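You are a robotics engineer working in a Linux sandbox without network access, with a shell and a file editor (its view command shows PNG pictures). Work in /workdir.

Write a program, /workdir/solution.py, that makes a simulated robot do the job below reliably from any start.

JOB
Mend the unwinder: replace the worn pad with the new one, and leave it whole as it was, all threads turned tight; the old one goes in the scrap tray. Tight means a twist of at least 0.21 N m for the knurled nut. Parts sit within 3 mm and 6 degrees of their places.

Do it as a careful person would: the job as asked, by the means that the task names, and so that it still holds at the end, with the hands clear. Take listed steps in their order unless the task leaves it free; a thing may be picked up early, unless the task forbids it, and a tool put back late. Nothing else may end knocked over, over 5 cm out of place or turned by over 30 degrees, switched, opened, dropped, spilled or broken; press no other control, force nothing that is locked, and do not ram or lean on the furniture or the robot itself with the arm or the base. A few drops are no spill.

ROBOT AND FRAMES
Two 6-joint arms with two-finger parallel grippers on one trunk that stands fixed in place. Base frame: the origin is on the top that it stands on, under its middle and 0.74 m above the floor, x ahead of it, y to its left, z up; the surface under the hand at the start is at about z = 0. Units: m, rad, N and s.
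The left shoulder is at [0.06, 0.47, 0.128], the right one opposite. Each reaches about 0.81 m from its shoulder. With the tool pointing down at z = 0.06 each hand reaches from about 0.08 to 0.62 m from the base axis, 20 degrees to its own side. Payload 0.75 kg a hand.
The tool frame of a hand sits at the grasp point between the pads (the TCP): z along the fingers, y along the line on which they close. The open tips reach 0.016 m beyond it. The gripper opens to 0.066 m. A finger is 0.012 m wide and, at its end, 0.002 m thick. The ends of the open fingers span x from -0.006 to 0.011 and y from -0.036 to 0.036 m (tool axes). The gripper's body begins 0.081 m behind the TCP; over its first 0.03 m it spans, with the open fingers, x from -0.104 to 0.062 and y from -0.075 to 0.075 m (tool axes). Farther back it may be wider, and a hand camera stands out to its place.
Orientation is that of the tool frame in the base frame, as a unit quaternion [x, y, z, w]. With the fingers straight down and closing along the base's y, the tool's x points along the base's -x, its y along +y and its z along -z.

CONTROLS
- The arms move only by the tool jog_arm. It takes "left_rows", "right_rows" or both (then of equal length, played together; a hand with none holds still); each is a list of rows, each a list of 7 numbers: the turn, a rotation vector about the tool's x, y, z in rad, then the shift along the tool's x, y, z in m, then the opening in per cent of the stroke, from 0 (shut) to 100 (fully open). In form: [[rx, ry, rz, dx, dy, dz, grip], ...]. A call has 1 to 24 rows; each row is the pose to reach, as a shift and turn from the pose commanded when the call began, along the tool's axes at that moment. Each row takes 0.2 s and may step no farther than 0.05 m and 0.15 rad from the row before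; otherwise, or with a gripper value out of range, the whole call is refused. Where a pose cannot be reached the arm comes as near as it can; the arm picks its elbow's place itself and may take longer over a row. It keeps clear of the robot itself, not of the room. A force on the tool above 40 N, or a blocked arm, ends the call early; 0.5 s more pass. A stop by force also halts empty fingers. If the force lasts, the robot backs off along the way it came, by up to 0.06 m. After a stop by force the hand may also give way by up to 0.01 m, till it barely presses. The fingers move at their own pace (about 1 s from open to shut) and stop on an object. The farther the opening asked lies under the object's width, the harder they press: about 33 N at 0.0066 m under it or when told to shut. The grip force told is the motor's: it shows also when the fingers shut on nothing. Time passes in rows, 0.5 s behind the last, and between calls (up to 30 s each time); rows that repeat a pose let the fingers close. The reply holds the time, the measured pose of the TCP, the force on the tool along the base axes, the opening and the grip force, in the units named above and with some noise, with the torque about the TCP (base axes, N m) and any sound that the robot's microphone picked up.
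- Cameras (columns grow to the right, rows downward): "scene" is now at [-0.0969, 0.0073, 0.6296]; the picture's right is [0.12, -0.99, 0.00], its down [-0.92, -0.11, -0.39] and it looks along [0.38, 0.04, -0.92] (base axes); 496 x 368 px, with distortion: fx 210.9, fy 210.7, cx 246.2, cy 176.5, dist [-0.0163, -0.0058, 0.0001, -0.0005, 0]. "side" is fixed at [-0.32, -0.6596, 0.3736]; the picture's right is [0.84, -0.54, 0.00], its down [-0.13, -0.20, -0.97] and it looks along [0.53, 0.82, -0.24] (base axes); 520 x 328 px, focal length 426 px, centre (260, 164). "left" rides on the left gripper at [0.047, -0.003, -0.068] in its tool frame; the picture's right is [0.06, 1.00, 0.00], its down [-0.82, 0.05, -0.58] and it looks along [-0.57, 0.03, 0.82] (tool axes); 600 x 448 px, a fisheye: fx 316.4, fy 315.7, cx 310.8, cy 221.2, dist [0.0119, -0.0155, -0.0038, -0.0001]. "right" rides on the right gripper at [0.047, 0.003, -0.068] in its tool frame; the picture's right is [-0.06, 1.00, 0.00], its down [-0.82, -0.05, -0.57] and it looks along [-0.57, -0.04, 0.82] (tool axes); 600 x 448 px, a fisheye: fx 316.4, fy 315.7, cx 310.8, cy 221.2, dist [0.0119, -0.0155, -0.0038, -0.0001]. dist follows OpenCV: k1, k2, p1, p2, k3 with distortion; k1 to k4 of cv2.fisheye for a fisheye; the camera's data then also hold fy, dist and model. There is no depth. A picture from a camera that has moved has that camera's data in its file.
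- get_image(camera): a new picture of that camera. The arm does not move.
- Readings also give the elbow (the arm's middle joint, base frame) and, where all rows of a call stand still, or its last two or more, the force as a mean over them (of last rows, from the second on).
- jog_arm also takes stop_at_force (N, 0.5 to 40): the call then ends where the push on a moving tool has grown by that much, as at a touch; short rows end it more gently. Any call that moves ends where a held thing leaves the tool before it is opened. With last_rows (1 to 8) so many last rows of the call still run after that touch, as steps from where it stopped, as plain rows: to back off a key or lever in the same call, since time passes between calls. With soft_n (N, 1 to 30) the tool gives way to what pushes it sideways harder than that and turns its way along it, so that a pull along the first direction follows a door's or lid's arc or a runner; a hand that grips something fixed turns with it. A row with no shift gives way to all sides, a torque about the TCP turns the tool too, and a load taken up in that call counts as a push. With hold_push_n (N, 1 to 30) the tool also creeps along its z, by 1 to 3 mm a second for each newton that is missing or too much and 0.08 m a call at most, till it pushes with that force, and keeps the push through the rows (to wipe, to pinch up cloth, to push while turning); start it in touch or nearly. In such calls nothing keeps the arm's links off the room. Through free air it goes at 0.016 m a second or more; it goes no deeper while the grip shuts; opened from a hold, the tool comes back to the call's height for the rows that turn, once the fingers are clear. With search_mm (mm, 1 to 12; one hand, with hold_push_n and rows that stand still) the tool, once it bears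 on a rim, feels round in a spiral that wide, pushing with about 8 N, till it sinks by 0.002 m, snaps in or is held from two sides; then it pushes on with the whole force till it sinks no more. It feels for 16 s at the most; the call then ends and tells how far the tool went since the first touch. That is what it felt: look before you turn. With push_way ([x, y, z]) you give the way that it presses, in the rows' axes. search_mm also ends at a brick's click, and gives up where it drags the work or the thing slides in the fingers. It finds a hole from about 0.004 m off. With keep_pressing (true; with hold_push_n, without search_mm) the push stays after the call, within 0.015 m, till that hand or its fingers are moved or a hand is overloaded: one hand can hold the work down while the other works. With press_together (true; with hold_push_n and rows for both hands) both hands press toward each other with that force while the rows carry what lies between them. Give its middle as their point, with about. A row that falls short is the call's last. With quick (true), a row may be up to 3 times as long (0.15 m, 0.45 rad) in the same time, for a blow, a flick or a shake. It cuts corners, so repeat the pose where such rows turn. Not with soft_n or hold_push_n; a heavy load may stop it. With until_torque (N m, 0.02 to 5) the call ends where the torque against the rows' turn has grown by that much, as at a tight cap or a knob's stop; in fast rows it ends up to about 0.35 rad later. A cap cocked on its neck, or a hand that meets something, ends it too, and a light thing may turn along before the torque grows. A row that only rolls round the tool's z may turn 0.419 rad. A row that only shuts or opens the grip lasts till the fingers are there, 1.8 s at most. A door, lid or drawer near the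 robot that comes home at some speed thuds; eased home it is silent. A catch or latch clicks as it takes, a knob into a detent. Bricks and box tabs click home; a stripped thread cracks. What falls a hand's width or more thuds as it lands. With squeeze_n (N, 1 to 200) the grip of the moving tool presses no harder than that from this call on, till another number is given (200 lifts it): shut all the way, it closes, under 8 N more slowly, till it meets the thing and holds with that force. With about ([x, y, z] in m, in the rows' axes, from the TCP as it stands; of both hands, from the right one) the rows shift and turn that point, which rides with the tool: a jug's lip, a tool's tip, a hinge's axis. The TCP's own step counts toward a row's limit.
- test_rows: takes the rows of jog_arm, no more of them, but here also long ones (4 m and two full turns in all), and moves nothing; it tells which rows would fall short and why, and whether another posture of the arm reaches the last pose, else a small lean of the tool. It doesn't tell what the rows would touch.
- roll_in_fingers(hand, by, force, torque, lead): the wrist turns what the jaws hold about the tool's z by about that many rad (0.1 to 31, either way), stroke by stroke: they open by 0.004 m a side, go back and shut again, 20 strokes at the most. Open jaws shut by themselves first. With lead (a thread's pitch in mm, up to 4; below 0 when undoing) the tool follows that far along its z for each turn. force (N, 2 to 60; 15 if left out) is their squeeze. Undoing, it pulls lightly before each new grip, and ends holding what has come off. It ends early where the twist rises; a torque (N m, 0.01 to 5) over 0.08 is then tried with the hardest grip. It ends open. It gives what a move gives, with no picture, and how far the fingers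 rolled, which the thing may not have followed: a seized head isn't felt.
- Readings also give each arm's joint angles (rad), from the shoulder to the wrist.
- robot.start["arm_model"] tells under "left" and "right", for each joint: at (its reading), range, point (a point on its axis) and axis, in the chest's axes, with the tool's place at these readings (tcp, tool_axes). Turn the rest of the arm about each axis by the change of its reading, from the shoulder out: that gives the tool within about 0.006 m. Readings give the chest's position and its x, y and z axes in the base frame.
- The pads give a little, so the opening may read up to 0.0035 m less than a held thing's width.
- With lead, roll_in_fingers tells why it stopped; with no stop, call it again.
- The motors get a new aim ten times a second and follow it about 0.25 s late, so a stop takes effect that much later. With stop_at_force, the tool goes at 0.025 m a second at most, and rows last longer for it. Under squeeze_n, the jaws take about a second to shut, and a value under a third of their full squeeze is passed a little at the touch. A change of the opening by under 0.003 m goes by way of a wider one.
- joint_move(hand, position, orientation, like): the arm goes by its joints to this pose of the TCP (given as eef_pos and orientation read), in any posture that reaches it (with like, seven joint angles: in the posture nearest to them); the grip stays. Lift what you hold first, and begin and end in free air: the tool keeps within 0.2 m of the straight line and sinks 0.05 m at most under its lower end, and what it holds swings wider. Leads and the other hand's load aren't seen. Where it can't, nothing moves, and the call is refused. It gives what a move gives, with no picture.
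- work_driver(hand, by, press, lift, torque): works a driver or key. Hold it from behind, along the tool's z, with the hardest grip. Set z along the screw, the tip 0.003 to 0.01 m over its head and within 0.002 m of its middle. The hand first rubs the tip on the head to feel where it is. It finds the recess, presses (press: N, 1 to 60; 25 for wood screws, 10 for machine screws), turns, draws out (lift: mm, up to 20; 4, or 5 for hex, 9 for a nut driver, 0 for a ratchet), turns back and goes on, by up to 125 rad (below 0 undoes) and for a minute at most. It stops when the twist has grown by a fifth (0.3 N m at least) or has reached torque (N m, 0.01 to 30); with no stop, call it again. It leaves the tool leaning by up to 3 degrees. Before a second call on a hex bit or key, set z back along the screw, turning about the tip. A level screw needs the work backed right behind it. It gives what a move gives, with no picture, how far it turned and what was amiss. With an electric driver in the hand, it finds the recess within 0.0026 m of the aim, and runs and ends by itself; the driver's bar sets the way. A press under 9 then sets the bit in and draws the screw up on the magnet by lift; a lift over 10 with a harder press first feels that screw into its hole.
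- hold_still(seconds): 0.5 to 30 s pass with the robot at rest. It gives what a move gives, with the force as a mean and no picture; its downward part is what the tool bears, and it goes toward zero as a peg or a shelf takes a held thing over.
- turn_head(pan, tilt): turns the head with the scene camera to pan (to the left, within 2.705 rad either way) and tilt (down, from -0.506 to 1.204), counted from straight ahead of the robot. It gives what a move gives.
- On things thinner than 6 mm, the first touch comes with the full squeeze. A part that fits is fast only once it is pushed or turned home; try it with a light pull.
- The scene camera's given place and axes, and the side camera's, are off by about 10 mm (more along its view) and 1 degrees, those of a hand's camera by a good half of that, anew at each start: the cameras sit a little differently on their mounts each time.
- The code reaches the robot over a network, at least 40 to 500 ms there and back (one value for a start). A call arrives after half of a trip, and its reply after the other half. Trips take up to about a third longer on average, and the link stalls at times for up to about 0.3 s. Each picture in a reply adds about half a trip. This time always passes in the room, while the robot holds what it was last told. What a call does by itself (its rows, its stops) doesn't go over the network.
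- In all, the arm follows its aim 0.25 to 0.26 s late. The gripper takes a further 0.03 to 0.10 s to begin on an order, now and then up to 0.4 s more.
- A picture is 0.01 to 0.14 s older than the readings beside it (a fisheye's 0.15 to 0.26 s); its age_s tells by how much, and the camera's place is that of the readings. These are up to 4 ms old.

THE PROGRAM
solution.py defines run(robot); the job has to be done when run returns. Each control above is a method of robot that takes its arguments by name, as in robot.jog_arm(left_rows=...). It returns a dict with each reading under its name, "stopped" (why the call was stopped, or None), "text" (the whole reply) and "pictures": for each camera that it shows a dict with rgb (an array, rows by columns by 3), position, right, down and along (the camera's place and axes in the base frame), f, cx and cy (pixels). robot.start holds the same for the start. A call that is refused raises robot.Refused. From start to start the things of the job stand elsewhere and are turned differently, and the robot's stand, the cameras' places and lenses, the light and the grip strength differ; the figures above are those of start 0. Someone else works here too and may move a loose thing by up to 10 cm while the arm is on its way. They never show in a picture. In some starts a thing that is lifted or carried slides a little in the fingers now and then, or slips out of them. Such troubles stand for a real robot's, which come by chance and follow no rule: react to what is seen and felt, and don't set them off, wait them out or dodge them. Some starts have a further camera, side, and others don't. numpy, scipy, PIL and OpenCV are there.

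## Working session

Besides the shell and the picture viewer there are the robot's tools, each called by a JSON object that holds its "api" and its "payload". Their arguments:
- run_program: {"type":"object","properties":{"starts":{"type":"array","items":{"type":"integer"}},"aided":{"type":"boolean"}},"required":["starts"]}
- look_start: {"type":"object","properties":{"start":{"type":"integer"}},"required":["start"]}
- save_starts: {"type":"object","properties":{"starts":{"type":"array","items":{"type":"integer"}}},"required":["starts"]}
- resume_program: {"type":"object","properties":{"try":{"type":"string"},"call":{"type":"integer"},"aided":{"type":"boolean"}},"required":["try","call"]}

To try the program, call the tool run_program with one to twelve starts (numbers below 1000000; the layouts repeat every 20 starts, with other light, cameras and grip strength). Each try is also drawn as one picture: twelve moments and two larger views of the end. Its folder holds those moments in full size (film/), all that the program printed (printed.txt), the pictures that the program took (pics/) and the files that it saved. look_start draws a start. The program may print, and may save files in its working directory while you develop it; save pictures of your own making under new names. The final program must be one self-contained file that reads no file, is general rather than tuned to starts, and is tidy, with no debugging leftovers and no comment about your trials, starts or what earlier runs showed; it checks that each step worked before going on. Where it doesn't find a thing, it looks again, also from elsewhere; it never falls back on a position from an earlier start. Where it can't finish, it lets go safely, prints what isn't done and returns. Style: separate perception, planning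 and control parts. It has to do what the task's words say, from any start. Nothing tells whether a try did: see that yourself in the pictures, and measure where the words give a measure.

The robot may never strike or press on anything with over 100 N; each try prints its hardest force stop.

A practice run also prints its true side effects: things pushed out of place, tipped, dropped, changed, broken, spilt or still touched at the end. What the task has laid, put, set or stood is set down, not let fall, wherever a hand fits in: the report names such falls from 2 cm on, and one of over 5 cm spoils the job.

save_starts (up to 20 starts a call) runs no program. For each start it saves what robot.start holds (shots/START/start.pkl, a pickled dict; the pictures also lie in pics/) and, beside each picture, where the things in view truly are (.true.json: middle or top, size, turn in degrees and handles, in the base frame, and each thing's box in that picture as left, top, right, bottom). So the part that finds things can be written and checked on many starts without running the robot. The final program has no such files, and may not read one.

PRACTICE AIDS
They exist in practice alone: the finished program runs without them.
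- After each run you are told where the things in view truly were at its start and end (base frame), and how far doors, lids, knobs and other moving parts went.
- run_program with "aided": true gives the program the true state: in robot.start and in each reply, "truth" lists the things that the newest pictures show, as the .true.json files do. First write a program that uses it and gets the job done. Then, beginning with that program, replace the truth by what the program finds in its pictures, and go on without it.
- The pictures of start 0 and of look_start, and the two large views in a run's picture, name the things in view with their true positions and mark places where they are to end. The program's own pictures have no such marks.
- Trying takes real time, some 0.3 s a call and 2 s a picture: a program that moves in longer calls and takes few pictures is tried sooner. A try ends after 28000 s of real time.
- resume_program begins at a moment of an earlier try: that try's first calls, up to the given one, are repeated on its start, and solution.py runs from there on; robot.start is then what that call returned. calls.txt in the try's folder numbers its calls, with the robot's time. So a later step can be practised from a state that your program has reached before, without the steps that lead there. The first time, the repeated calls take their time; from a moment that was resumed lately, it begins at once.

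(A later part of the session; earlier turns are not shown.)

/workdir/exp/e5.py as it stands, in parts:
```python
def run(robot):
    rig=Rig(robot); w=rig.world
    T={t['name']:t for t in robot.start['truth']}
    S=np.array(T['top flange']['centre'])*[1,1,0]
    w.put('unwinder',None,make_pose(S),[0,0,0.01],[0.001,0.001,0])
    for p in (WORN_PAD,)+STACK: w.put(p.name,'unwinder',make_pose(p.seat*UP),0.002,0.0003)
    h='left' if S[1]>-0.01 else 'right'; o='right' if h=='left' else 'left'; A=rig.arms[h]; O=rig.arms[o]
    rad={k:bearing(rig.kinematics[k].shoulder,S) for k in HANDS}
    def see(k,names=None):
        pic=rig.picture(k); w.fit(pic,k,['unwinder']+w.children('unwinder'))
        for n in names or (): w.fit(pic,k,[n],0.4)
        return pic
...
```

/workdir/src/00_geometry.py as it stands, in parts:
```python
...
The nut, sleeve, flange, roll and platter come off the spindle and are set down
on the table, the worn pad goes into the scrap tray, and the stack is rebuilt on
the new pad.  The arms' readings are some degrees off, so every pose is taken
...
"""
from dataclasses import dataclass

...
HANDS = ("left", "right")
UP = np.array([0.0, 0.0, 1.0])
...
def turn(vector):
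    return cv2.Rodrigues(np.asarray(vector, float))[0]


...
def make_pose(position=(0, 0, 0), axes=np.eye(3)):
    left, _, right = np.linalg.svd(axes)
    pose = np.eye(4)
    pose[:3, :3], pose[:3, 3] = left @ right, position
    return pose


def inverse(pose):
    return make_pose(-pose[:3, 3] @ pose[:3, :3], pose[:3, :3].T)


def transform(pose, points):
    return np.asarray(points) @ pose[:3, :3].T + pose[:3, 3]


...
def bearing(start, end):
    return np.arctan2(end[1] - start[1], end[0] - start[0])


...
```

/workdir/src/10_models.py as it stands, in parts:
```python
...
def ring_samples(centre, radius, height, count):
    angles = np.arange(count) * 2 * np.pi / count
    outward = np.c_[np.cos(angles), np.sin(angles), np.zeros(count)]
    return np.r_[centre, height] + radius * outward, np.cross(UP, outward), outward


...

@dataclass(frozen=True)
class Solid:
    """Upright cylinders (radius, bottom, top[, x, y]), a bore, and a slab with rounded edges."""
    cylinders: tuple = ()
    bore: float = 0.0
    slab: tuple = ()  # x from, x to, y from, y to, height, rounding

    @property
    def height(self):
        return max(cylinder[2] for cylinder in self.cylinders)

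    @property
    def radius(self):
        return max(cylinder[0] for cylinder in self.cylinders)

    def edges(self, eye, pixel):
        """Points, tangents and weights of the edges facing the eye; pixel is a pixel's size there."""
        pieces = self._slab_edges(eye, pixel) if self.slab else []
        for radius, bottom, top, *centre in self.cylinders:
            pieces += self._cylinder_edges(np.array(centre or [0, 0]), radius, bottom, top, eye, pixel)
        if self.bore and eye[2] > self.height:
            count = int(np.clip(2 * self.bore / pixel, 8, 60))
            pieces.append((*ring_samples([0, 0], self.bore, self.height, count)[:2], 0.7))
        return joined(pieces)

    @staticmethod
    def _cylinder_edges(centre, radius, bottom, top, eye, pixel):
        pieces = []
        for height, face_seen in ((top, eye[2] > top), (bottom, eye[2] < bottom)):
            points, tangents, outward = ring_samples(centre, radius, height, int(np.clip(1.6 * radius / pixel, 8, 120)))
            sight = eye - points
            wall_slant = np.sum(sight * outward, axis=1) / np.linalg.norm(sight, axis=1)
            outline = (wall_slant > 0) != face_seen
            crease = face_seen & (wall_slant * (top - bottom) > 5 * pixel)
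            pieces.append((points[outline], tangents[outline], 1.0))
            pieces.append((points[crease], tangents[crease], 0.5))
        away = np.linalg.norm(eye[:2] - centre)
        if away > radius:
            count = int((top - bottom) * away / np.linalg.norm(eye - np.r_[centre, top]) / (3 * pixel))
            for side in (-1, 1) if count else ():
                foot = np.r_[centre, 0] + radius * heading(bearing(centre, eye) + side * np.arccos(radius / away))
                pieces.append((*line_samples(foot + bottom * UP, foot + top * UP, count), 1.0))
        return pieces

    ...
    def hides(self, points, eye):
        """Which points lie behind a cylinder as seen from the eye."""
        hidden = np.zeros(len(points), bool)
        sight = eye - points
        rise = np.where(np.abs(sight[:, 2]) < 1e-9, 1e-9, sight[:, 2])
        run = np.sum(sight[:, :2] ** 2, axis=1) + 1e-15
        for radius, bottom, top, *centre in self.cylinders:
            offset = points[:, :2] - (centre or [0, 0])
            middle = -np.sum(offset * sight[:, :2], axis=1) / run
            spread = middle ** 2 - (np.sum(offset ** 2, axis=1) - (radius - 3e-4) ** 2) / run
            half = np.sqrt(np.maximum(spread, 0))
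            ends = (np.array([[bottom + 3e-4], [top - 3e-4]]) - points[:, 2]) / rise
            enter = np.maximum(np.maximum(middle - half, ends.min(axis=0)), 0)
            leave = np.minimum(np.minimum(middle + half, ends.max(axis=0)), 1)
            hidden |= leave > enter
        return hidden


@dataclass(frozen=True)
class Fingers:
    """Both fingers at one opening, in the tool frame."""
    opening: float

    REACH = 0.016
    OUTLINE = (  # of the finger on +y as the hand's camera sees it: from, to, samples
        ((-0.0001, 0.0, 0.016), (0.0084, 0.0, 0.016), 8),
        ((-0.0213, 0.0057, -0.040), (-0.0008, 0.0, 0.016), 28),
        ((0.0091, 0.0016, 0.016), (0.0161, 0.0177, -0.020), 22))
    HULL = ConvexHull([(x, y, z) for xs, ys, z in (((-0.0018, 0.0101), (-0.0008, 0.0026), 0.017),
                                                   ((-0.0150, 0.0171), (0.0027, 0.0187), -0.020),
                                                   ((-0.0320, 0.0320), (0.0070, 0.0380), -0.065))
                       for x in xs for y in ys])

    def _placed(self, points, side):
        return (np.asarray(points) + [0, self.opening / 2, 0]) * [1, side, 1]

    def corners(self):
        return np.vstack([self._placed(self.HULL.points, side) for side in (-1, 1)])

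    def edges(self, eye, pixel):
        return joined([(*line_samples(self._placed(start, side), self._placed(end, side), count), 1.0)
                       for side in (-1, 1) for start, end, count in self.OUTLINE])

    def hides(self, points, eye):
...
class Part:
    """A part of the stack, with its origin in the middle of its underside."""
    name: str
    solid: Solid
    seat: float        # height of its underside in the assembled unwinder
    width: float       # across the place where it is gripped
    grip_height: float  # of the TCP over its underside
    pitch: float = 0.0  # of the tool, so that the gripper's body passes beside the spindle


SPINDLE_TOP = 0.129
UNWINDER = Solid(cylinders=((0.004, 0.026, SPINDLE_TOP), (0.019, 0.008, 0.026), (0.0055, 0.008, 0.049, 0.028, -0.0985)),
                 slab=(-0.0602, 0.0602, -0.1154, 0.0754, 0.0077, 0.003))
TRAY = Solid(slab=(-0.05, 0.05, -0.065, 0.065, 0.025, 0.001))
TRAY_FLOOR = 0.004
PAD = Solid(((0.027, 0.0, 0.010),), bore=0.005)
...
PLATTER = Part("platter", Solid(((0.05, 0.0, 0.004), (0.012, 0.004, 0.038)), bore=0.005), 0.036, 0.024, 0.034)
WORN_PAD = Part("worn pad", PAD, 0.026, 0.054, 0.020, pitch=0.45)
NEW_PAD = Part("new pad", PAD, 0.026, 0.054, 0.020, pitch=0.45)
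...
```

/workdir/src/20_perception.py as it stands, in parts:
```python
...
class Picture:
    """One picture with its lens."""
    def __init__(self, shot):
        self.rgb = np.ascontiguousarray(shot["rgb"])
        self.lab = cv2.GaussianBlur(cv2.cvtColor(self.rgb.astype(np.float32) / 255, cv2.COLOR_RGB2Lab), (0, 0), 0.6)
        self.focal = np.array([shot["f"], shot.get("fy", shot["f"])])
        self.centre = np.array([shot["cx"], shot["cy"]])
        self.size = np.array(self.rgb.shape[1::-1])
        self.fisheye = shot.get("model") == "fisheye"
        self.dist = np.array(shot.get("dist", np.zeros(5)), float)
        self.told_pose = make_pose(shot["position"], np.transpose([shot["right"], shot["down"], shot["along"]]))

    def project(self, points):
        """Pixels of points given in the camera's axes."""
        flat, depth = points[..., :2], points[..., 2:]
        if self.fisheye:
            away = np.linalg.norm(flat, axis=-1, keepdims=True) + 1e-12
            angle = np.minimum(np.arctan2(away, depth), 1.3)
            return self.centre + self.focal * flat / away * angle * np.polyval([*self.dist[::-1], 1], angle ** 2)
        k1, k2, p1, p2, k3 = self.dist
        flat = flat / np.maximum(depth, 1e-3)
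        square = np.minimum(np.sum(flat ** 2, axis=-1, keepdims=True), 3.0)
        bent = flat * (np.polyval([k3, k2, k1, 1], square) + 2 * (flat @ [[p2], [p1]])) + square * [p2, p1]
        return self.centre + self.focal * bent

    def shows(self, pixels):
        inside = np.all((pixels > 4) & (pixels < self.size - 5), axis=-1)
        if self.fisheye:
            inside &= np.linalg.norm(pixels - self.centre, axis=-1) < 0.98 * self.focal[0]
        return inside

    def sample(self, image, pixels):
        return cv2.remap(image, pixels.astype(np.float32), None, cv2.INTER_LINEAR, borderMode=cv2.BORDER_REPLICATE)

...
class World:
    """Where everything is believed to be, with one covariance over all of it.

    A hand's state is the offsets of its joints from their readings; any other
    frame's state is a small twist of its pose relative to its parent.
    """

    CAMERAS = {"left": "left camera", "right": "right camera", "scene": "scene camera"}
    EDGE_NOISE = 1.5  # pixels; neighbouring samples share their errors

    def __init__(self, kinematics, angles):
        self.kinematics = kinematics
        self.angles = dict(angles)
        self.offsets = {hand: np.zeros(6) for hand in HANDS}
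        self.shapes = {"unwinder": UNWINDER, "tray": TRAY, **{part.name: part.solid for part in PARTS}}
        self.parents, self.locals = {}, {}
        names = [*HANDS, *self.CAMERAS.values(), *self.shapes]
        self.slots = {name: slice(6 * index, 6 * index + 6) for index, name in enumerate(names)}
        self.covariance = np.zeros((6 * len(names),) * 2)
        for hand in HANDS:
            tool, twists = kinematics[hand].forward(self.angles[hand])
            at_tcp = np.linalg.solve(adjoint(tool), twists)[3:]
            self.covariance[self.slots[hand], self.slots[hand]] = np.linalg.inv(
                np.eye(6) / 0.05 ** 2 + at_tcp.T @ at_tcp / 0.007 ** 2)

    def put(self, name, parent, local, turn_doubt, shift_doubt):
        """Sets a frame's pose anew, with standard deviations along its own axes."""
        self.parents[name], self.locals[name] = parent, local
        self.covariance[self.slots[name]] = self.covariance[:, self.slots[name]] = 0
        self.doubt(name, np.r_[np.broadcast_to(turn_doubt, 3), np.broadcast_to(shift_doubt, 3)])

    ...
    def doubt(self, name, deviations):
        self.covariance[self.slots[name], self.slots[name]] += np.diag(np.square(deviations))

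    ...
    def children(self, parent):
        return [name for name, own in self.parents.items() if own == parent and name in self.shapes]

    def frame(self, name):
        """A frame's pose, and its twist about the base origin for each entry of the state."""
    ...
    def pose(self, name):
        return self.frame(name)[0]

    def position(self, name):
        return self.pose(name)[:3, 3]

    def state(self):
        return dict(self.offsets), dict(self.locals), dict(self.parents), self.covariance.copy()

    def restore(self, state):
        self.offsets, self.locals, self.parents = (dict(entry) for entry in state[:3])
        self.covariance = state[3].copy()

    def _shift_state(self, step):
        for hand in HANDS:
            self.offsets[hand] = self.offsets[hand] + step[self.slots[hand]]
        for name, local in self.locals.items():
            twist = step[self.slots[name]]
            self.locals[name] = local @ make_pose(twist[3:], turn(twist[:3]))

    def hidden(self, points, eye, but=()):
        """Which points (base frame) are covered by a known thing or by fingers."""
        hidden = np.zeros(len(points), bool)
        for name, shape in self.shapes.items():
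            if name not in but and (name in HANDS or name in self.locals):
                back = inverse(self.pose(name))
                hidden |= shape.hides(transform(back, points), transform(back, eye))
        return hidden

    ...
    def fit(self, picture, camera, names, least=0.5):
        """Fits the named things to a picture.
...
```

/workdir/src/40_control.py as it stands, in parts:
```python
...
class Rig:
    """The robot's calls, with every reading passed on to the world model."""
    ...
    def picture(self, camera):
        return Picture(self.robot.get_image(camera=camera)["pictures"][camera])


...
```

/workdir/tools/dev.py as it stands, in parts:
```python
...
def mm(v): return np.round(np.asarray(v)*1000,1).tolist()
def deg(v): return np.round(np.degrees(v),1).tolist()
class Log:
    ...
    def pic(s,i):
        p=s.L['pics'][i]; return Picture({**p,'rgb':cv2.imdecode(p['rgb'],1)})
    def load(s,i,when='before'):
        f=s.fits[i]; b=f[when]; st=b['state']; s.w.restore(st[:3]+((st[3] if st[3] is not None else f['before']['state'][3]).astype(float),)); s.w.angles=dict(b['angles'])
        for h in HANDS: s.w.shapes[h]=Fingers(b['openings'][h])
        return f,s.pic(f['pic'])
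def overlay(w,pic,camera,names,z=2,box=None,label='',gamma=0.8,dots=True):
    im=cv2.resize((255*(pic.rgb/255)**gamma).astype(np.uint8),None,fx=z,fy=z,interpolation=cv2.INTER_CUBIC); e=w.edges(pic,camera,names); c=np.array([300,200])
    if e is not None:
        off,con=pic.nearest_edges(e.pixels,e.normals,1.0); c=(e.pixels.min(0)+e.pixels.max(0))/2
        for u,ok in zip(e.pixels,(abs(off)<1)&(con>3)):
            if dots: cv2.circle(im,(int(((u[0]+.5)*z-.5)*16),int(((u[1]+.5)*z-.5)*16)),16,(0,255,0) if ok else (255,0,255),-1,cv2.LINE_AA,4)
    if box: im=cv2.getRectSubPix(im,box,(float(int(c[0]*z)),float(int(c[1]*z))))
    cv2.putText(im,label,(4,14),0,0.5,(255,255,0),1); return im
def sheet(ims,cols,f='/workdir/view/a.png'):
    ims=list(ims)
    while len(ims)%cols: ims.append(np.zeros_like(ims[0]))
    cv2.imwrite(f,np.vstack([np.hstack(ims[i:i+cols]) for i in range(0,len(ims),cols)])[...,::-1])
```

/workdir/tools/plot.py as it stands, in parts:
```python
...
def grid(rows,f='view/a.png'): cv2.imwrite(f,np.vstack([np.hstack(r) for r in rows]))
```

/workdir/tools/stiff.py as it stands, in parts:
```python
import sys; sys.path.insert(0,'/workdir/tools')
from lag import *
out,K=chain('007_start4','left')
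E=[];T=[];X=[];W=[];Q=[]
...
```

```bash
cd /workdir && python3 - <<'E'
s=open('src/10_models.py').read()
a=s.index("    @staticmethod\n    def _cylinder_edges"); b=s.index("        away = np.linalg.norm(eye[:2] - centre)")
s=s[:a]+'''    def _cylinder_edges(self, centre, radius, bottom, top, eye, pixel):
        pieces = []
        for height, face in ((top, UP), (bottom, -UP)):
            points, tangents, outward = ring_samples(centre, radius, height, int(np.clip(1.6 * radius / pixel, 8, 120)))
            sight = (eye - points) / np.linalg.norm(eye - points, axis=1, keepdims=True)
            wall_slant, face_slant = np.sum(sight * outward, axis=1), sight @ face
            outline = (wall_slant > 0) != (face_slant > 0)
            crease = (face_slant > 0) & (wall_slant * (top - bottom) > 5 * pixel)
            grazing = np.arctan2(np.abs(wall_slant), np.abs(face_slant))[:, None]
            points = points + self.rounding * ((np.cos(grazing) - 1) * outward + (np.sin(grazing) - 1) * face)
            pieces.append((points[outline], tangents[outline], 1.0))
            pieces.append((points[crease], tangents[crease], 0.3))
'''+s[b:]
s=s.replace("    slab: tuple = ()  # x from, x to, y from, y to, height, rounding\n","    slab: tuple = ()  # x from, x to, y from, y to, height, rounding\n    rounding: float = 0.0008\n")
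open('src/10_models.py','w').write(s)
E
cat > tools/geo.py <<'E'
import sys; sys.path.insert(0,'/workdir/tools')
from dev import *
from dataclasses import replace
L=Log('007_start4'); w=L.w
sets={'nut':[13,15,17,28,30,32,34,35],'sleeve':[41,43,45],'flange':[54,56,58,60,61],'roll':[67,69,71,74],'platter':[80,82,84,86,87],'worn pad':[93,95,97,100]}
cache={}
def score(n,solid):
    out=[]
    for i in sets[n]:
        f=L.fits[i]
        if i not in cache: cache[i]=L.pic(f['pic'])
        L.pic_,L.pic=L.pic,(lambda k:cache[i]); L.load(i,'after'); L.pic=L.pic_
        w.shapes[n]=solid; w.doubt(n,[.01,.01,0,.0007,.0007,.0007]); out.append(w.fit(cache[i],f['camera'],[n],0.01))
    return np.array(out)
for n in sets:
    s=w.shapes[n]; s0=score(n,replace(s,rounding=0)); best=score(n,s)
    for it in range(2):
        opts=[('rounding',)]+[('bore',)]+[(c,k) for c in range(len(s.cylinders)) for k in range(3) if k==0 or 0<s.cylinders[c][k]<s.height]
        for o in opts:
            for d in (-.0006,-.0003,.0003,.0006):
                if len(o)==1: t=replace(s,**{o[0]:round(max(0,getattr(s,o[0])+d),5)})
                else:
                    cy=[list(c) for c in s.cylinders]; cy[o[0]][o[1]]=round(cy[o[0]][o[1]]+d,5); t=replace(s,cylinders=tuple(map(tuple,cy)))
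                v=score(n,t)
                if v.mean()>best.mean()+0.008: best,s=v,t
    print(n,s0.round(2),'->',best.round(2),s.cylinders,s.bore,s.rounding,flush=True); w.shapes[n]=s
E
time python3 tools/geo.py
```

```text
nut [0.77 0.83 0.81 0.68 0.7  0.87 0.7  0.89] -> [0.81 0.9  0.95 0.74 0.73 0.86 0.8  0.85] ((0.0161, 0.0055, 0.017), (0.0074, 0.0, 0.0055)) 0.0045 0.0008
sleeve [0.89 0.78 0.89] -> [0.94 1.   0.95] ((0.0105, 0.0, 0.018),) 0.0047 0.0002
flange [0.54 0.47 0.91 0.43 0.63] -> [0.74 0.67 0.88 0.65 0.75] ((0.0491, 0.0, 0.0046), (0.0146, 0.004, 0.019)) 0.0044 0.0002
roll [0.76 0.69 0.94 0.74] -> [0.9  0.88 0.94 0.95] ((0.029, 0.0, 0.04),) 0.0149 0.0008
platter [0.72 0.69 0.77 0.68 0.92] -> [0.83 0.85 0.79 0.84 0.93] ((0.05, 0.0, 0.0049), (0.012, 0.0034, 0.038)) 0.0044 0.0008
worn pad [0.65 0.77 0.84 0.93] -> [0.75 0.89 0.91 0.94] ((0.027, 0.0, 0.01),) 0.0053 0.0008
real	1m16.670s
user	2m22.636s
sys	0m2.042s
```

```bash
cd /workdir && python3 - <<'E'
s=open('src/10_models.py').read()
a=s.index("@dataclass(frozen=True)\nclass Part:")
s=s[:a]+'''@dataclass(frozen=True)
class Part:
    """A part of the stack, with its origin in the middle of its underside."""
    name: str
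    solid: Solid       # its last cylinder is the one gripped
    seat: float        # height of its underside in the assembled unwinder
    hold: float        # height of the fingertips over its underside
    pitch: float = 0.0  # of the tool, so that the gripper's body passes beside the spindle
    entry: float = SPINDLE_TOP  # height at which its bore meets what it goes over
    fingertip: tuple = (0.004, 0.0, Fingers.REACH)  # the point of the tool that lies on its axis

    @property
    def width(self):
        return 2 * self.solid.cylinders[-1][0]


UNWINDER = Solid(cylinders=((0.004, 0.026, SPINDLE_TOP), (0.019, 0.008, 0.026), (0.0055, 0.008, 0.049, 0.028, -0.0985)),
                 slab=(-0.0602, 0.0602, -0.1154, 0.0754, 0.0077, 0.003))
TRAY = Solid(slab=(-0.05, 0.05, -0.065, 0.065, 0.025, 0.001))
TRAY_FLOOR = 0.004
MAST = Solid(((0.05, 0.0, 0.065), (0.036, 0.065, 0.115),
              *((0.03, z, z + 0.04, 0.04 - 0.45 * z, 0.0) for z in np.arange(0.11, 0.5, 0.04))))
PAD = Solid(((0.027, 0.0, 0.010),), bore=0.0053)

NUT = Part("nut", Solid(((0.0075, 0.0, 0.0055), (0.0158, 0.0055, 0.017)), bore=0.0044), 0.117, 0.003,
           fingertip=(0.0005, 0.0, Fingers.REACH))
SLEEVE = Part("sleeve", Solid(((0.0106, 0.0, 0.018),), bore=0.0047), 0.099, 0.008)
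FLANGE = Part("flange", Solid(((0.05, 0.0, 0.0044), (0.0145, 0.0044, 0.019)), bore=0.0046), 0.080, 0.010)
ROLL = Part("roll", Solid(((0.029, 0.0, 0.040),), bore=0.0148), 0.040, 0.028, entry=0.074)
PLATTER = Part("platter", Solid(((0.05, 0.0, 0.0044), (0.012, 0.0044, 0.038)), bore=0.0046), 0.036, 0.024)
WORN_PAD = Part("worn pad", PAD, 0.026, 0.0045, pitch=0.55)
NEW_PAD = Part("new pad", PAD, 0.026, 0.0045, pitch=0.55)
STACK = (PLATTER, ROLL, FLANGE, SLEEVE, NUT)
PARTS = {part.name: part for part in (WORN_PAD, NEW_PAD) + STACK}

TONES = {  # log brightness, log red over green and log green over blue, less those of the table
    "table": (0.0, 0.0, 0.0), "unwinder": (-0.45, -0.23, -0.28), "tray": (0.05, 0.42, 0.12),
    "nut": (-0.3, 0.82, -0.18), "sleeve": (0.45, -0.2, -0.22), "flange": (-0.15, -0.7, -0.74),
    "roll": (0.48, -0.18, -0.16), "platter": (0.4, -0.2, -0.25), "worn pad": (-0.5, -0.15, -0.2),
    "new pad": (0.5, -0.18, -0.14)}
'''
s=s.replace("@dataclass(frozen=True)\nclass Part:","SPINDLE_TOP = 0.129\n\n\n@dataclass(frozen=True)\nclass Part:")
s=s.replace('''        return hidden


@dataclass(frozen=True)
class Fingers:''','''        return hidden

    def distance(self, points):
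        """How far outside the solid each point lies."""
        beyond = [np.c_[np.linalg.norm(points[:, :2] - (centre or [0, 0]), axis=1) - radius, bottom - points[:, 2],
                        points[:, 2] - top] for radius, bottom, top, *centre in self.cylinders]
        if self.slab:
            x0, x1, y0, y1, height, _ = self.slab
            beyond.append(np.maximum([x0, y0, 0] - points, points - [x1, y1, height]))
        return np.linalg.norm(np.maximum(beyond, 0), axis=2).min(axis=0)


@dataclass(frozen=True)
class Fingers:''')
s=s.replace('''    HULL = ConvexHull([(x, y, z) for xs, ys, z in (((-0.0018, 0.0101), (-0.0008, 0.0026), 0.017),
                                                   ((-0.0150, 0.0171), (0.0027, 0.0187), -0.020),
                                                   ((-0.0320, 0.0320), (0.0070, 0.0380), -0.065))
                       for x in xs for y in ys])
''','''    HULL = ConvexHull([(x, y, z) for xs, ys, z in (((-0.0018, 0.0101), (-0.0008, 0.0026), 0.017),
                                                   ((-0.0150, 0.0171), (0.0027, 0.0187), -0.020),
                                                   ((-0.0320, 0.0320), (0.0070, 0.0380), -0.065))
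                       for x in xs for y in ys])
    BODY = np.array([(x, y, z) for x in np.linspace(-0.104, 0.062, 10) for y in np.linspace(-0.075, 0.075, 9)
                     for z in (-0.081, -0.11, -0.15) if x > -0.05 or abs(y) < 0.04])
''')
s=s.replace('''    def corners(self):
        return np.vstack([self._placed(self.HULL.points, side) for side in (-1, 1)])
''','''    def balls(self):
        """Middles and radii of balls that cover the fingers and the gripper's body with a margin."""
        tip, waist, root = self.HULL.points.reshape(3, 4, 3)
        finger = np.vstack([*np.linspace(tip, waist, 6), *np.linspace(waist, root, 4)[1:]])
        points = np.vstack([self._placed(finger, -1), self._placed(finger, 1), self.BODY])
        return points, np.interp(points[:, 2], [-0.081, self.REACH], [0.013, 0.003])
''')
open('src/10_models.py','w').write(s)

s=open('src/20_perception.py').read()
s=s.replace("**{part.name: part.solid for part in PARTS}}","**{name: part.solid for name, part in PARTS.items()}}")
s=s.replace('''        self.focal = np.array''','''        self.tones = self._tones(np.log(self.rgb.astype(np.float32) + 6))
        self.focal = np.array''')
s=s.replace('''    def project(self, points):''','''    @staticmethod
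    def _tones(logs):
        """Brightness and two colour ratios, less those of the wooden table."""
        tones = np.dstack([logs.mean(axis=2), logs[..., 0] - logs[..., 1], logs[..., 1] - logs[..., 2]])
        wood = np.all((tones > [3.9, 0.04, 0.15]) & (tones < [5.4, 0.5, 0.65]), axis=2)
        return tones - np.median(tones[wood] if wood.any() else tones.reshape(-1, 3), axis=0)

    def project(self, points):''')
s=s.replace('''    def hidden(self, points, eye, but=()):''','''    def sight(self, camera, name, local, seen):
        """Takes in that a point of a thing shows where the camera would now see the point seen."""
        (eye, eye_twists), (pose, twists) = self.frame(self.CAMERAS[camera]), self.frame(name)
        point, twists = transform(pose, local), twists - eye_twists
        across = np.linalg.svd([seen - eye[:3, 3]])[2][1:]
        slopes = across @ (twists[3:] + np.cross(twists[:3].T, point).T)
        gain = self.covariance @ slopes.T @ np.linalg.inv(slopes @ self.covariance @ slopes.T + 0.004 ** 2 * np.eye(2))
        self._shift_state(gain @ across @ (seen - point))
        self.covariance = self.covariance - gain @ slopes @ self.covariance

    def hidden(self, points, eye, but=()):''')
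open('src/20_perception.py','w').write(s)
E
cat > src/25_finding.py <<'E'


class TopView:
    """A picture laid flat on a level plane over the table."""

    CELL = 0.003
    CORNER = np.array([-0.3, -0.63])
    PLACES = CORNER + CELL * np.moveaxis(np.mgrid[:340, :420], 0, -1)

    def __init__(self, world, picture, camera, height):
        self.points = np.dstack([self.PLACES, np.full(self.PLACES.shape[:2], height)])
        local = transform(inverse(world.pose(World.CAMERAS[camera])), self.points)
        pixels = picture.project(local)
        self.shown = picture.shows(pixels) & (local[..., 2] > 0.02)
        self.tones = picture.sample(picture.tones, pixels)

    @classmethod
    def look_up(cls, grid, points):
        cells = np.clip(np.round((points[..., :2] - cls.CORNER) / cls.CELL), 0, np.array(grid.shape) - 1).astype(int)
        return grid[cells[..., 0], cells[..., 1]]

    def likeness(self, name):
        """How much each cell looks like the named thing, from 0 to 1."""
        tone = np.array(TONES[name])
        leeway = np.r_[1.0 if name == "table" else 0.35, 0.1 + 0.25 * np.abs(tone[1:])]
        return (np.exp(-0.5 * np.sum(((self.tones - tone) / leeway) ** 2, axis=2)) * self.shown).astype(np.float32)

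    def discs(self, name, near=None, within=np.inf):
        """Middles of the round patches that look like the named part, best first."""
        solid, likeness = PARTS[name].solid, self.likeness(name)
        size = int((1.2 * solid.radius + 0.012) / self.CELL) + 1
        away = self.CELL * np.hypot(*np.mgrid[-size:size + 1, -size:size + 1])
        inside, around = (away > 0.8 * solid.bore) & (away < 0.9 * solid.radius), away > 1.1 * solid.radius + 0.003
        around &= away < size * self.CELL
        score = cv2.filter2D(likeness, -1, inside / inside.sum() - around / around.sum())
        peaks = (score > 0.2) & (score == ndimage.maximum_filter(score, size))
        if near is not None:
            peaks &= np.linalg.norm(self.PLACES - near[:2], axis=2) < within
        return self.points[peaks][np.argsort(-score[peaks])]


def best_fit(world, picture, camera, guesses, least):
    """Tries each guess, which sets the world up and names what to fit, and keeps the best."""
    before = best = world.state()
    best_share = 0.0
    for guess in guesses:
        world.restore(before)
        share = world.fit(picture, camera, guess(), least)
        if share >= max(least, best_share):
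            best, best_share = world.state(), share
        if best_share > 0.8:
            break
    world.restore(best)
    return best_share > 0


def assembly(world):
    return ["unwinder", *world.children("unwinder")]


def seat(world, part, doubt=0.0003):
    world.put(part.name, "unwinder", make_pose(part.seat * UP), [0.003, 0.003, 0], doubt)


def stand(world, name, position, doubt, yaw=0.0):
    world.put(name, None, make_pose(position, turn(yaw * UP)), [0, 0, 8 * doubt * (name not in PARTS)], [doubt, doubt, 0])


def find_unwinder(world, picture, camera):
    """Finds the whole unwinder by its blue flange and the plate under it."""
    flange_top = (FLANGE.seat + FLANGE.solid.cylinders[0][2]) * UP
    plate = TopView(world, picture, camera, UNWINDER.slab[4]).likeness("unwinder")
    x0, x1, y0, y1 = UNWINDER.slab[:4]
    samples = np.array([(x, y, 0) for x in np.linspace(x0, x1, 12)[1:-1] for y in np.linspace(y0, y1, 18)[1:-1]])

    def guess(seen):
        if "unwinder" in world.locals:
            world.sight(camera, "unwinder", flange_top, seen)
        else:
            yaw = max(np.arange(0, 2 * np.pi, 0.05),
                      key=lambda yaw: TopView.look_up(plate, seen + samples @ turn(yaw * UP).T).mean())
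            stand(world, "unwinder", seen - flange_top, 0.01, yaw)
            for part in (WORN_PAD, *STACK):
                seat(world, part)
        return assembly(world)

    discs = TopView(world, picture, camera, flange_top[2]).discs(FLANGE.name)
    return best_fit(world, picture, camera, [partial(guess, seen) for seen in discs[:3]], 0.6)


def find_tray(world, picture, camera):
    """Finds the tray as an orange rectangle of its size."""
    view = TopView(world, picture, camera, 0.6 * TRAY.slab[4])
    patches, _ = ndimage.label(ndimage.binary_opening(view.likeness("tray") > 0.3, iterations=2))

    def guess(patch):
        middle, size, degrees = cv2.minAreaRect(view.PLACES[patches == patch].astype(np.float32))
        stand(world, "tray", (*middle, 0), 0.007, np.radians(degrees + 90 * (size[0] > size[1])))
        return ["tray"]

    areas = np.bincount(patches.ravel())[1:] * view.CELL ** 2
    return best_fit(world, picture, camera,
                    [partial(guess, index + 1) for index in np.argsort(-areas)[:2] if areas[index] > 0.005], 0.4)


def find_standing(world, picture, camera, part, near=None, within=np.inf):
    """Finds a part that stands upright on the table, apart from the other things."""
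    def guess(seen):
        stand(world, part.name, seen * [1, 1, 0], 0.004)
        return [part.name]

    widest = max(part.solid.cylinders)
    discs = TopView(world, picture, camera, widest[2]).discs(part.name, near, within)
    for name in world.children(None):
        if name != part.name:
            local = transform(inverse(world.pose(name)), discs * [1, 1, 0] + 0.002 * UP)
            discs = discs[world.shapes[name].distance(local) > 0.5 * part.solid.radius]
    return best_fit(world, picture, camera, [partial(guess, seen) for seen in discs[:5]], 0.6)


def find_held(world, picture, camera, part):
    """Finds a part in the fingers again; it may have swung about the line between them or slid."""
    hand, local = world.parents[part.name], world.locals[part.name]

    def guess(swing, slide):
        pivot = make_pose(part.fingertip)
        world.locals[part.name] = pivot @ make_pose([0, 0, slide], turn([0, swing, 0])) @ inverse(pivot) @ local
        world.doubt(part.name, [0.015, 0.015, 0, 0.0005, 0.0005, 0.001])
        if swing or slide:
            world.doubt(part.name, [0.08, 0.08, 0, 0.003, 0.003, 0.003])
        return [part.name]

    moves = [(swing, slide) for slide in (0.001, 0.007) for swing in (0, 0.2, -0.2, 0.4, -0.4, 0.6, -0.6)]
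    return (best_fit(world, picture, camera, [partial(guess, 0, 0)], 0.62)
            or best_fit(world, picture, camera, [partial(guess, *move) for move in moves], 0.5))


class Table:
    """Where the table is bare, and how high the unknown things on it may be."""

    SLOPE, HIGHEST = 2.5, 0.28

    def __init__(self, world, picture):
        bare = self.update(world, picture)
        floor, eye = TopView(world, picture, "scene", 0.0).points.reshape(-1, 3), world.position("scene camera")
        known = world.hidden(floor, eye, but=HANDS) | MAST.hides(floor, eye)
        for name in world.children(None):
            for height in (0.0, world.shapes[name].slab[4]) if world.shapes[name].slab else ():
                known |= world.shapes[name].distance(transform(inverse(world.pose(name)), floor + (eye - floor) * height / eye[2])) == 0
        clear = bare | ndimage.binary_dilation(known.reshape(bare.shape), iterations=4)
        self.heights = np.minimum(self.SLOPE * TopView.CELL * ndimage.distance_transform_edt(~clear), self.HIGHEST)

    def update(self, world, picture):
        likeness = TopView(world, picture, "scene", 0.0).likeness("table")
        bare = ~ndimage.binary_opening(likeness < 0.4, np.ones((3, 3)), border_value=1)
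        self.room = TopView.CELL * ndimage.distance_transform_edt(bare)
        return bare
E
sed -i 's/^from dataclasses import dataclass/from dataclasses import dataclass\nfrom functools import partial/' src/00_geometry.py
cat > tools/t3.py <<'E'
import sys; sys.path.insert(0,'/workdir/tools')
from dev import *
import json,time
ims=[]
f0=World.fit; shares=[]
def fit(s,*a,**k): r=f0(s,*a,**k); shares.append(round(float(r),2)); return r
World.fit=fit
for i in range(20):
    st=pickle.load(open(f'shots/{i}/start.pkl','rb')); rig=Rig(types.SimpleNamespace(start=st)); w=rig.world; p=Picture(st['pictures']['scene'])
    T={t['name']:np.array(t['centre']) for c in ('scene','left','right') for t in json.load(open(f'shots/{i}/pics/000_{c}.true.json'))['things']}
    w.put('scene camera',None,p.told_pose,0.017,0.01); t0=time.time(); shares.clear()
    a=find_unwinder(w,p,'scene'); b=find_tray(w,p,'scene'); c=find_standing(w,p,'scene',NEW_PAD); tb=Table(w,p)
    e=lambda n,t:(mm((w.position(n)-T[t])[:2]),deg(bearing([0,0],w.pose(n)[:2,0]))) if n in w.locals else None
    print(i,shares,e('unwinder','top flange'),e('tray','scrap tray'),e('new pad','new pad'),round(time.time()-t0,1))
    im=np.dstack([tb.heights/0.28*255,np.minimum(tb.room/0.06,1)*200,(tb.room==0)*120]).astype(np.uint8)[::-1,::-1]
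    ims.append(cv2.resize(im,None,fx=.65,fy=.65,interpolation=cv2.INTER_AREA))
sheet(ims,5)
E
python3 tools/t3.py
```

```text
Traceback (most recent call last):
  File "/workdir/tools/t3.py", line 10, in <module>
    T={t['name']:np.array(t['centre']) for c in ('scene','left','right') for t in json.load(open(f'shots/{i}/pics/000_{c}.true.json'))['things']}
                          ~^^^^^^^^^^
KeyError: 'centre'
```

View /workdir/view/a.png

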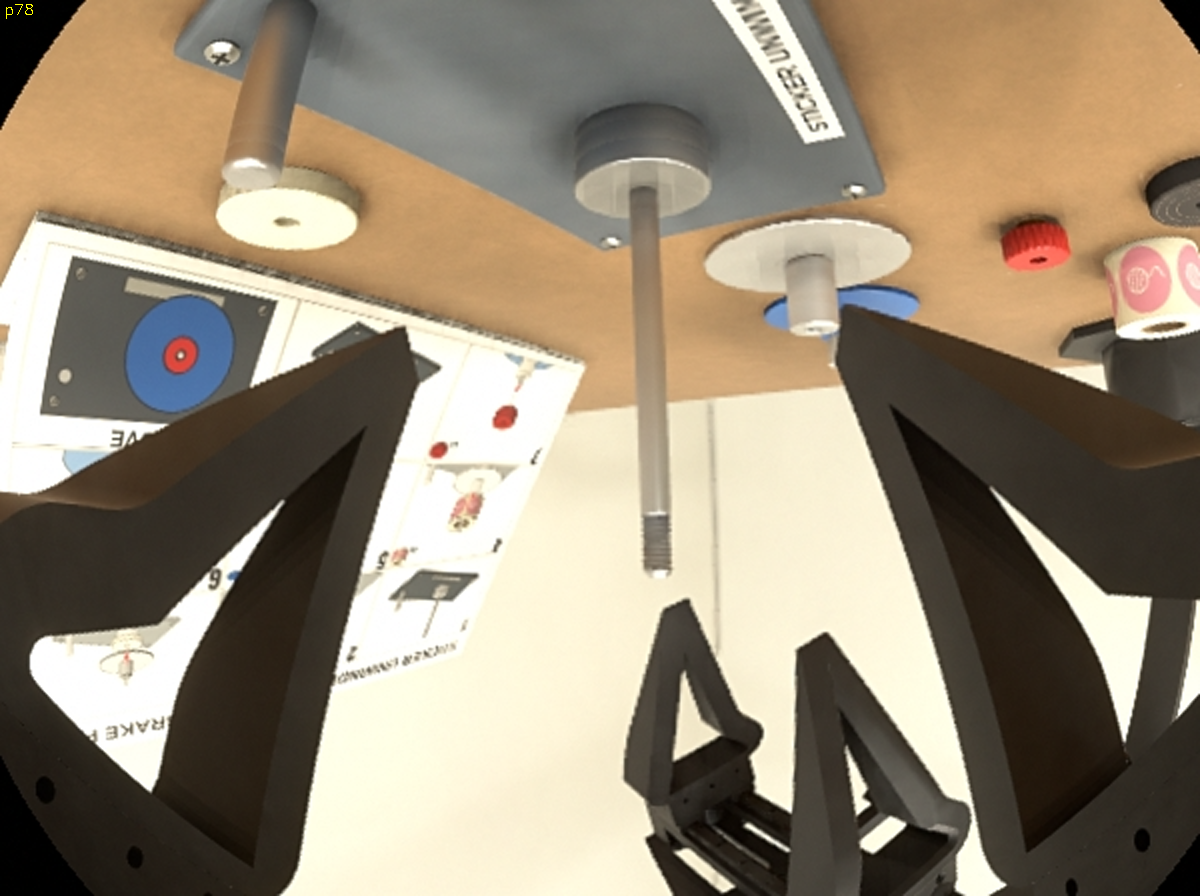

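```bash
cd /workdir && sed -i "s/\['things'\]}/['things'] if 'centre' in t}/" tools/t3.py && python3 tools/t3.py
```

```text
0 [0.84, 0.62, 1.0] ([-8.1, 13.2], 4.3) ([-10.2, 16.0], 180.0) ([-8.9, 17.6], 0.0) 0.7
1 [0.96, 0.54, 0.85] ([-3.8, -11.3], -0.4) ([-4.5, -8.8], -0.3) ([-4.8, -13.3], 0.0) 0.6
2 [0.98, 0.54, 0.84] ([4.8, -0.8], 0.6) ([6.8, 3.6], 178.9) ([5.1, -1.9], 0.0) 0.6
3 [0.96, 0.5, 1.0] ([12.2, -7.8], 0.2) ([11.7, -3.8], -0.1) ([12.0, -8.8], 0.0) 0.5
4 [0.93, 0.58, 0.83] ([0.3, 5.4], -0.1) ([-0.7, 10.3], -0.2) ([1.0, 6.3], 0.0) 0.5
5 [0.98, 0.58, 0.95] ([-7.8, 0.1], -0.6) ([-11.8, 4.1], 179.7) ([-6.6, -0.8], 0.0) 0.5
6 [0.93, 0.75, 0.87] ([-6.8, 5.1], -0.4) ([-5.6, 6.7], 0.1) ([-6.8, 5.3], 0.0) 0.5
7 [0.97, 0.5, 1.0] ([5.5, 2.2], 0.3) ([6.7, 6.3], -179.9) ([5.3, 1.3], 0.0) 0.5
8 [0.97, 0.5, 0.97] ([7.6, 2.4], 0.1) ([9.0, 4.2], 0.2) ([6.0, 2.5], 0.0) 0.6
9 [0.97, 0.5, 1.0] ([-2.0, 16.3], -0.1) ([-2.2, 19.0], -180.0) ([-1.9, 16.3], 0.0) 0.5
10 [0.97, 0.5, 1.0] ([-10.7, 5.8], 0.2) ([-11.9, 10.2], 0.1) ([-11.0, 5.1], 0.0) 0.5
11 [0.95, 0.62, 1.0] ([11.2, 3.6], 0.3) ([13.2, 4.6], 179.9) ([13.0, 3.7], 0.0) 0.5
12 [0.97, 0.73, 0.93] ([-0.8, -11.3], -0.5) ([-3.3, -10.8], -0.2) ([3.0, -9.8], 0.0) 0.5
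13 [0.98, 0.54, 0.97] ([-4.6, -4.7], -0.0) ([-5.1, -0.6], 178.9) ([-3.1, -6.0], 0.0) 0.5
14 [0.95, 0.62, 1.0] ([-6.2, -4.3], 1.6) ([-1.1, -0.1], -179.6) ([-7.9, -4.4], 0.0) 0.5
15 [0.92, 0.62, 0.85] ([-23.2, 1.9], -0.4) ([-23.8, 3.8], -179.8) ([-23.4, 2.2], 0.0) 0.5
16 [0.9, 0.0, 0.27, 0.26, 0.09, 1.0] ([9.3, 1.3], 0.1) None ([8.3, 2.0], 0.0) 0.6
17 [0.96, 0.5, 0.95] ([-17.0, 1.7], 0.6) ([-18.2, 0.7], -179.9) ([-16.9, 1.0], 0.0) 0.5
18 [0.92, 1.0] ([4.3, 13.0], 0.7) None ([4.3, 11.0], 0.0) 0.5
19 [0.98, 0.5, 1.0] ([3.4, 9.0], -0.8) ([-0.5, 10.8], 179.3) ([6.1, 10.1], 0.0) 0.6
```

View /workdir/view/a.png

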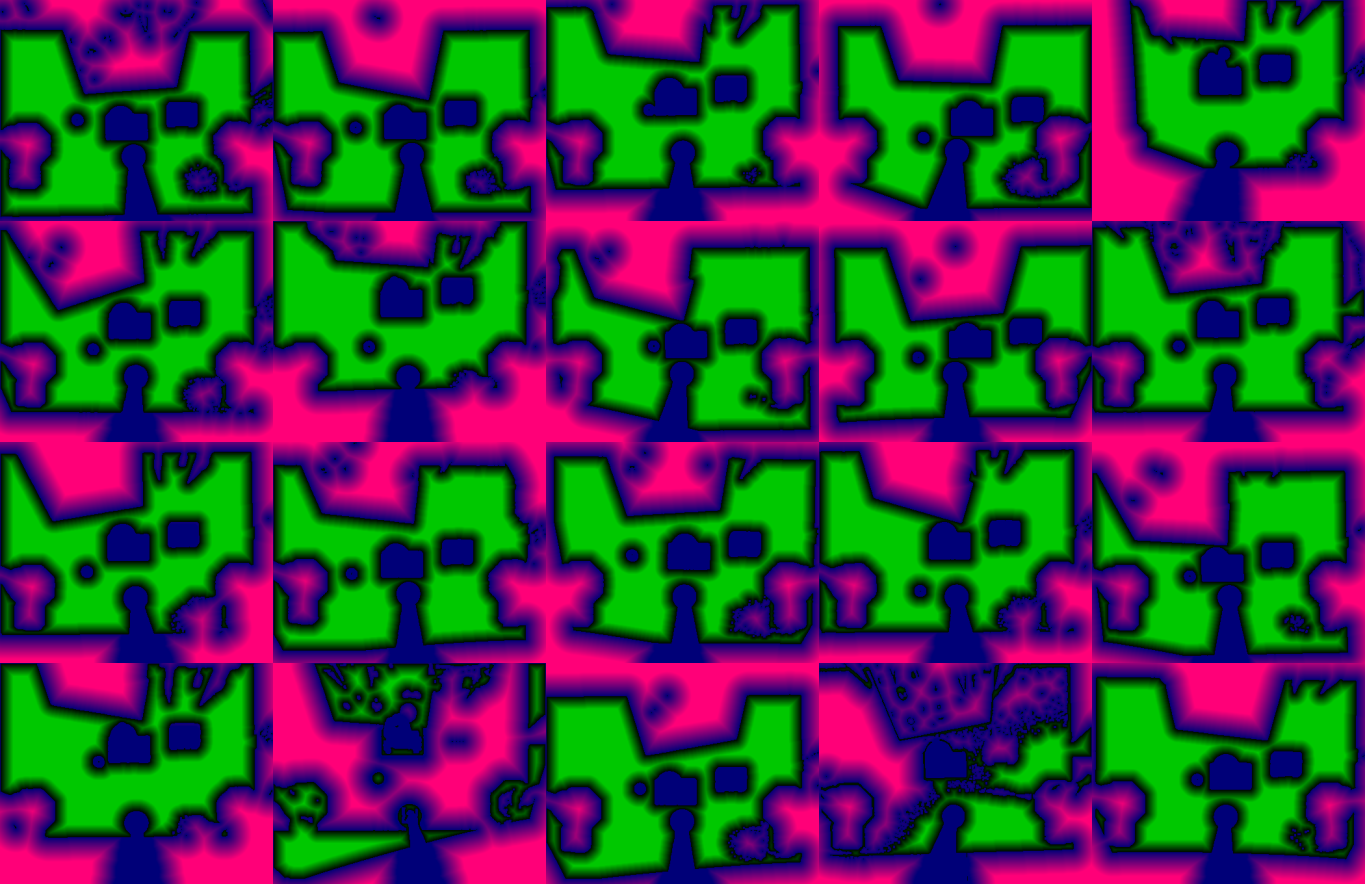

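```bash
cd /workdir && python3 - <<'E'
s=open('src/20_perception.py').read()
a=s.index("    @staticmethod\n    def _tones"); b=s.index("    def project(self")
s=s[:a]+s[b:]
s=s.replace("        self.tones = self._tones(np.log(self.rgb.astype(np.float32) + 6))\n","        self.tones = np.log(self.rgb.astype(np.float32) + 6) @ np.float32([[1 / 3, 1, 0], [1 / 3, -1, 1], [1 / 3, 0, -1]])\n")
open('src/20_perception.py','w').write(s)
s=open('src/25_finding.py').read()
s=s.replace('''        self.tones = picture.sample(picture.tones, pixels)
''','''        self.tones = picture.sample(picture.tones, pixels)
        wood = self.shown & np.all(np.abs(self.PLACES - [0.17, 0]) < [0.22, 0.36], axis=2)
        wood &= np.all((self.tones > [3.7, 0.05, 0.12]) & (self.tones < [5.4, 0.6, 0.75]), axis=2)
        self.tones -= np.median(self.tones[wood], axis=0) if wood.sum() > 200 else np.float32([4.9, 0.24, 0.3])
        for _ in range(4):  # the table's colour drifts with shade and glare
            bare = (self.likeness("table") > 0.5).astype(np.float32)
            self.tones -= cv2.blur(self.tones * bare[..., None], (31, 31)) / (cv2.blur(bare, (31, 31))[..., None] + 0.05)
''')
open('src/25_finding.py','w').write(s)
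E
python3 tools/t3.py | tail -5; cp view/a.png view/b.png; cat > /tmp/a.py <<'E'
import sys; sys.path.insert(0,'/workdir/tools')
from dev import *
ims=[]
for i in range(20):
    st=pickle.load(open(f'shots/{i}/start.pkl','rb')); rig=Rig(types.SimpleNamespace(start=st)); w=rig.world; p=Picture(st['pictures']['right'])
    w.fit(p,'right',['right'])
    if find_tray(w,p,'right'): ims.append(overlay(w,p,'right',['tray'],2,(400,330),str(i)))
sheet(ims[:3],3)
E
python3 /tmp/a.py; python3 -c "
import cv2,numpy as np
a=cv2.imread('view/a.png');b=cv2.imread('view/b.png')[442:,:1200];cv2.imwrite('view/a.png',np.vstack([a,b]))"
```

```text
15 [0.83, 0.85] ([-19.8, -0.8], 4.0) None ([-20.6, -1.0], 0.0) 0.8
16 [0.78, 0.58, 1.0] ([7.0, 4.0], 10.6) ([8.5, 4.2], -179.9) ([5.2, 4.9], 0.0) 0.8
17 [0.8, 0.42, 0.58, 0.95] ([-10.2, 1.6], 4.9) ([-9.2, -1.9], -179.8) ([-10.8, 1.2], 0.0) 0.8
18 [0.8, 1.0] ([2.4, 13.5], 5.0) None ([1.9, 11.0], 0.0) 0.7
19 [0.98, 0.58, 1.0] ([11.0, 8.7], 0.9) ([11.7, 9.1], -0.4) ([12.7, 9.9], 0.0) 0.8
```

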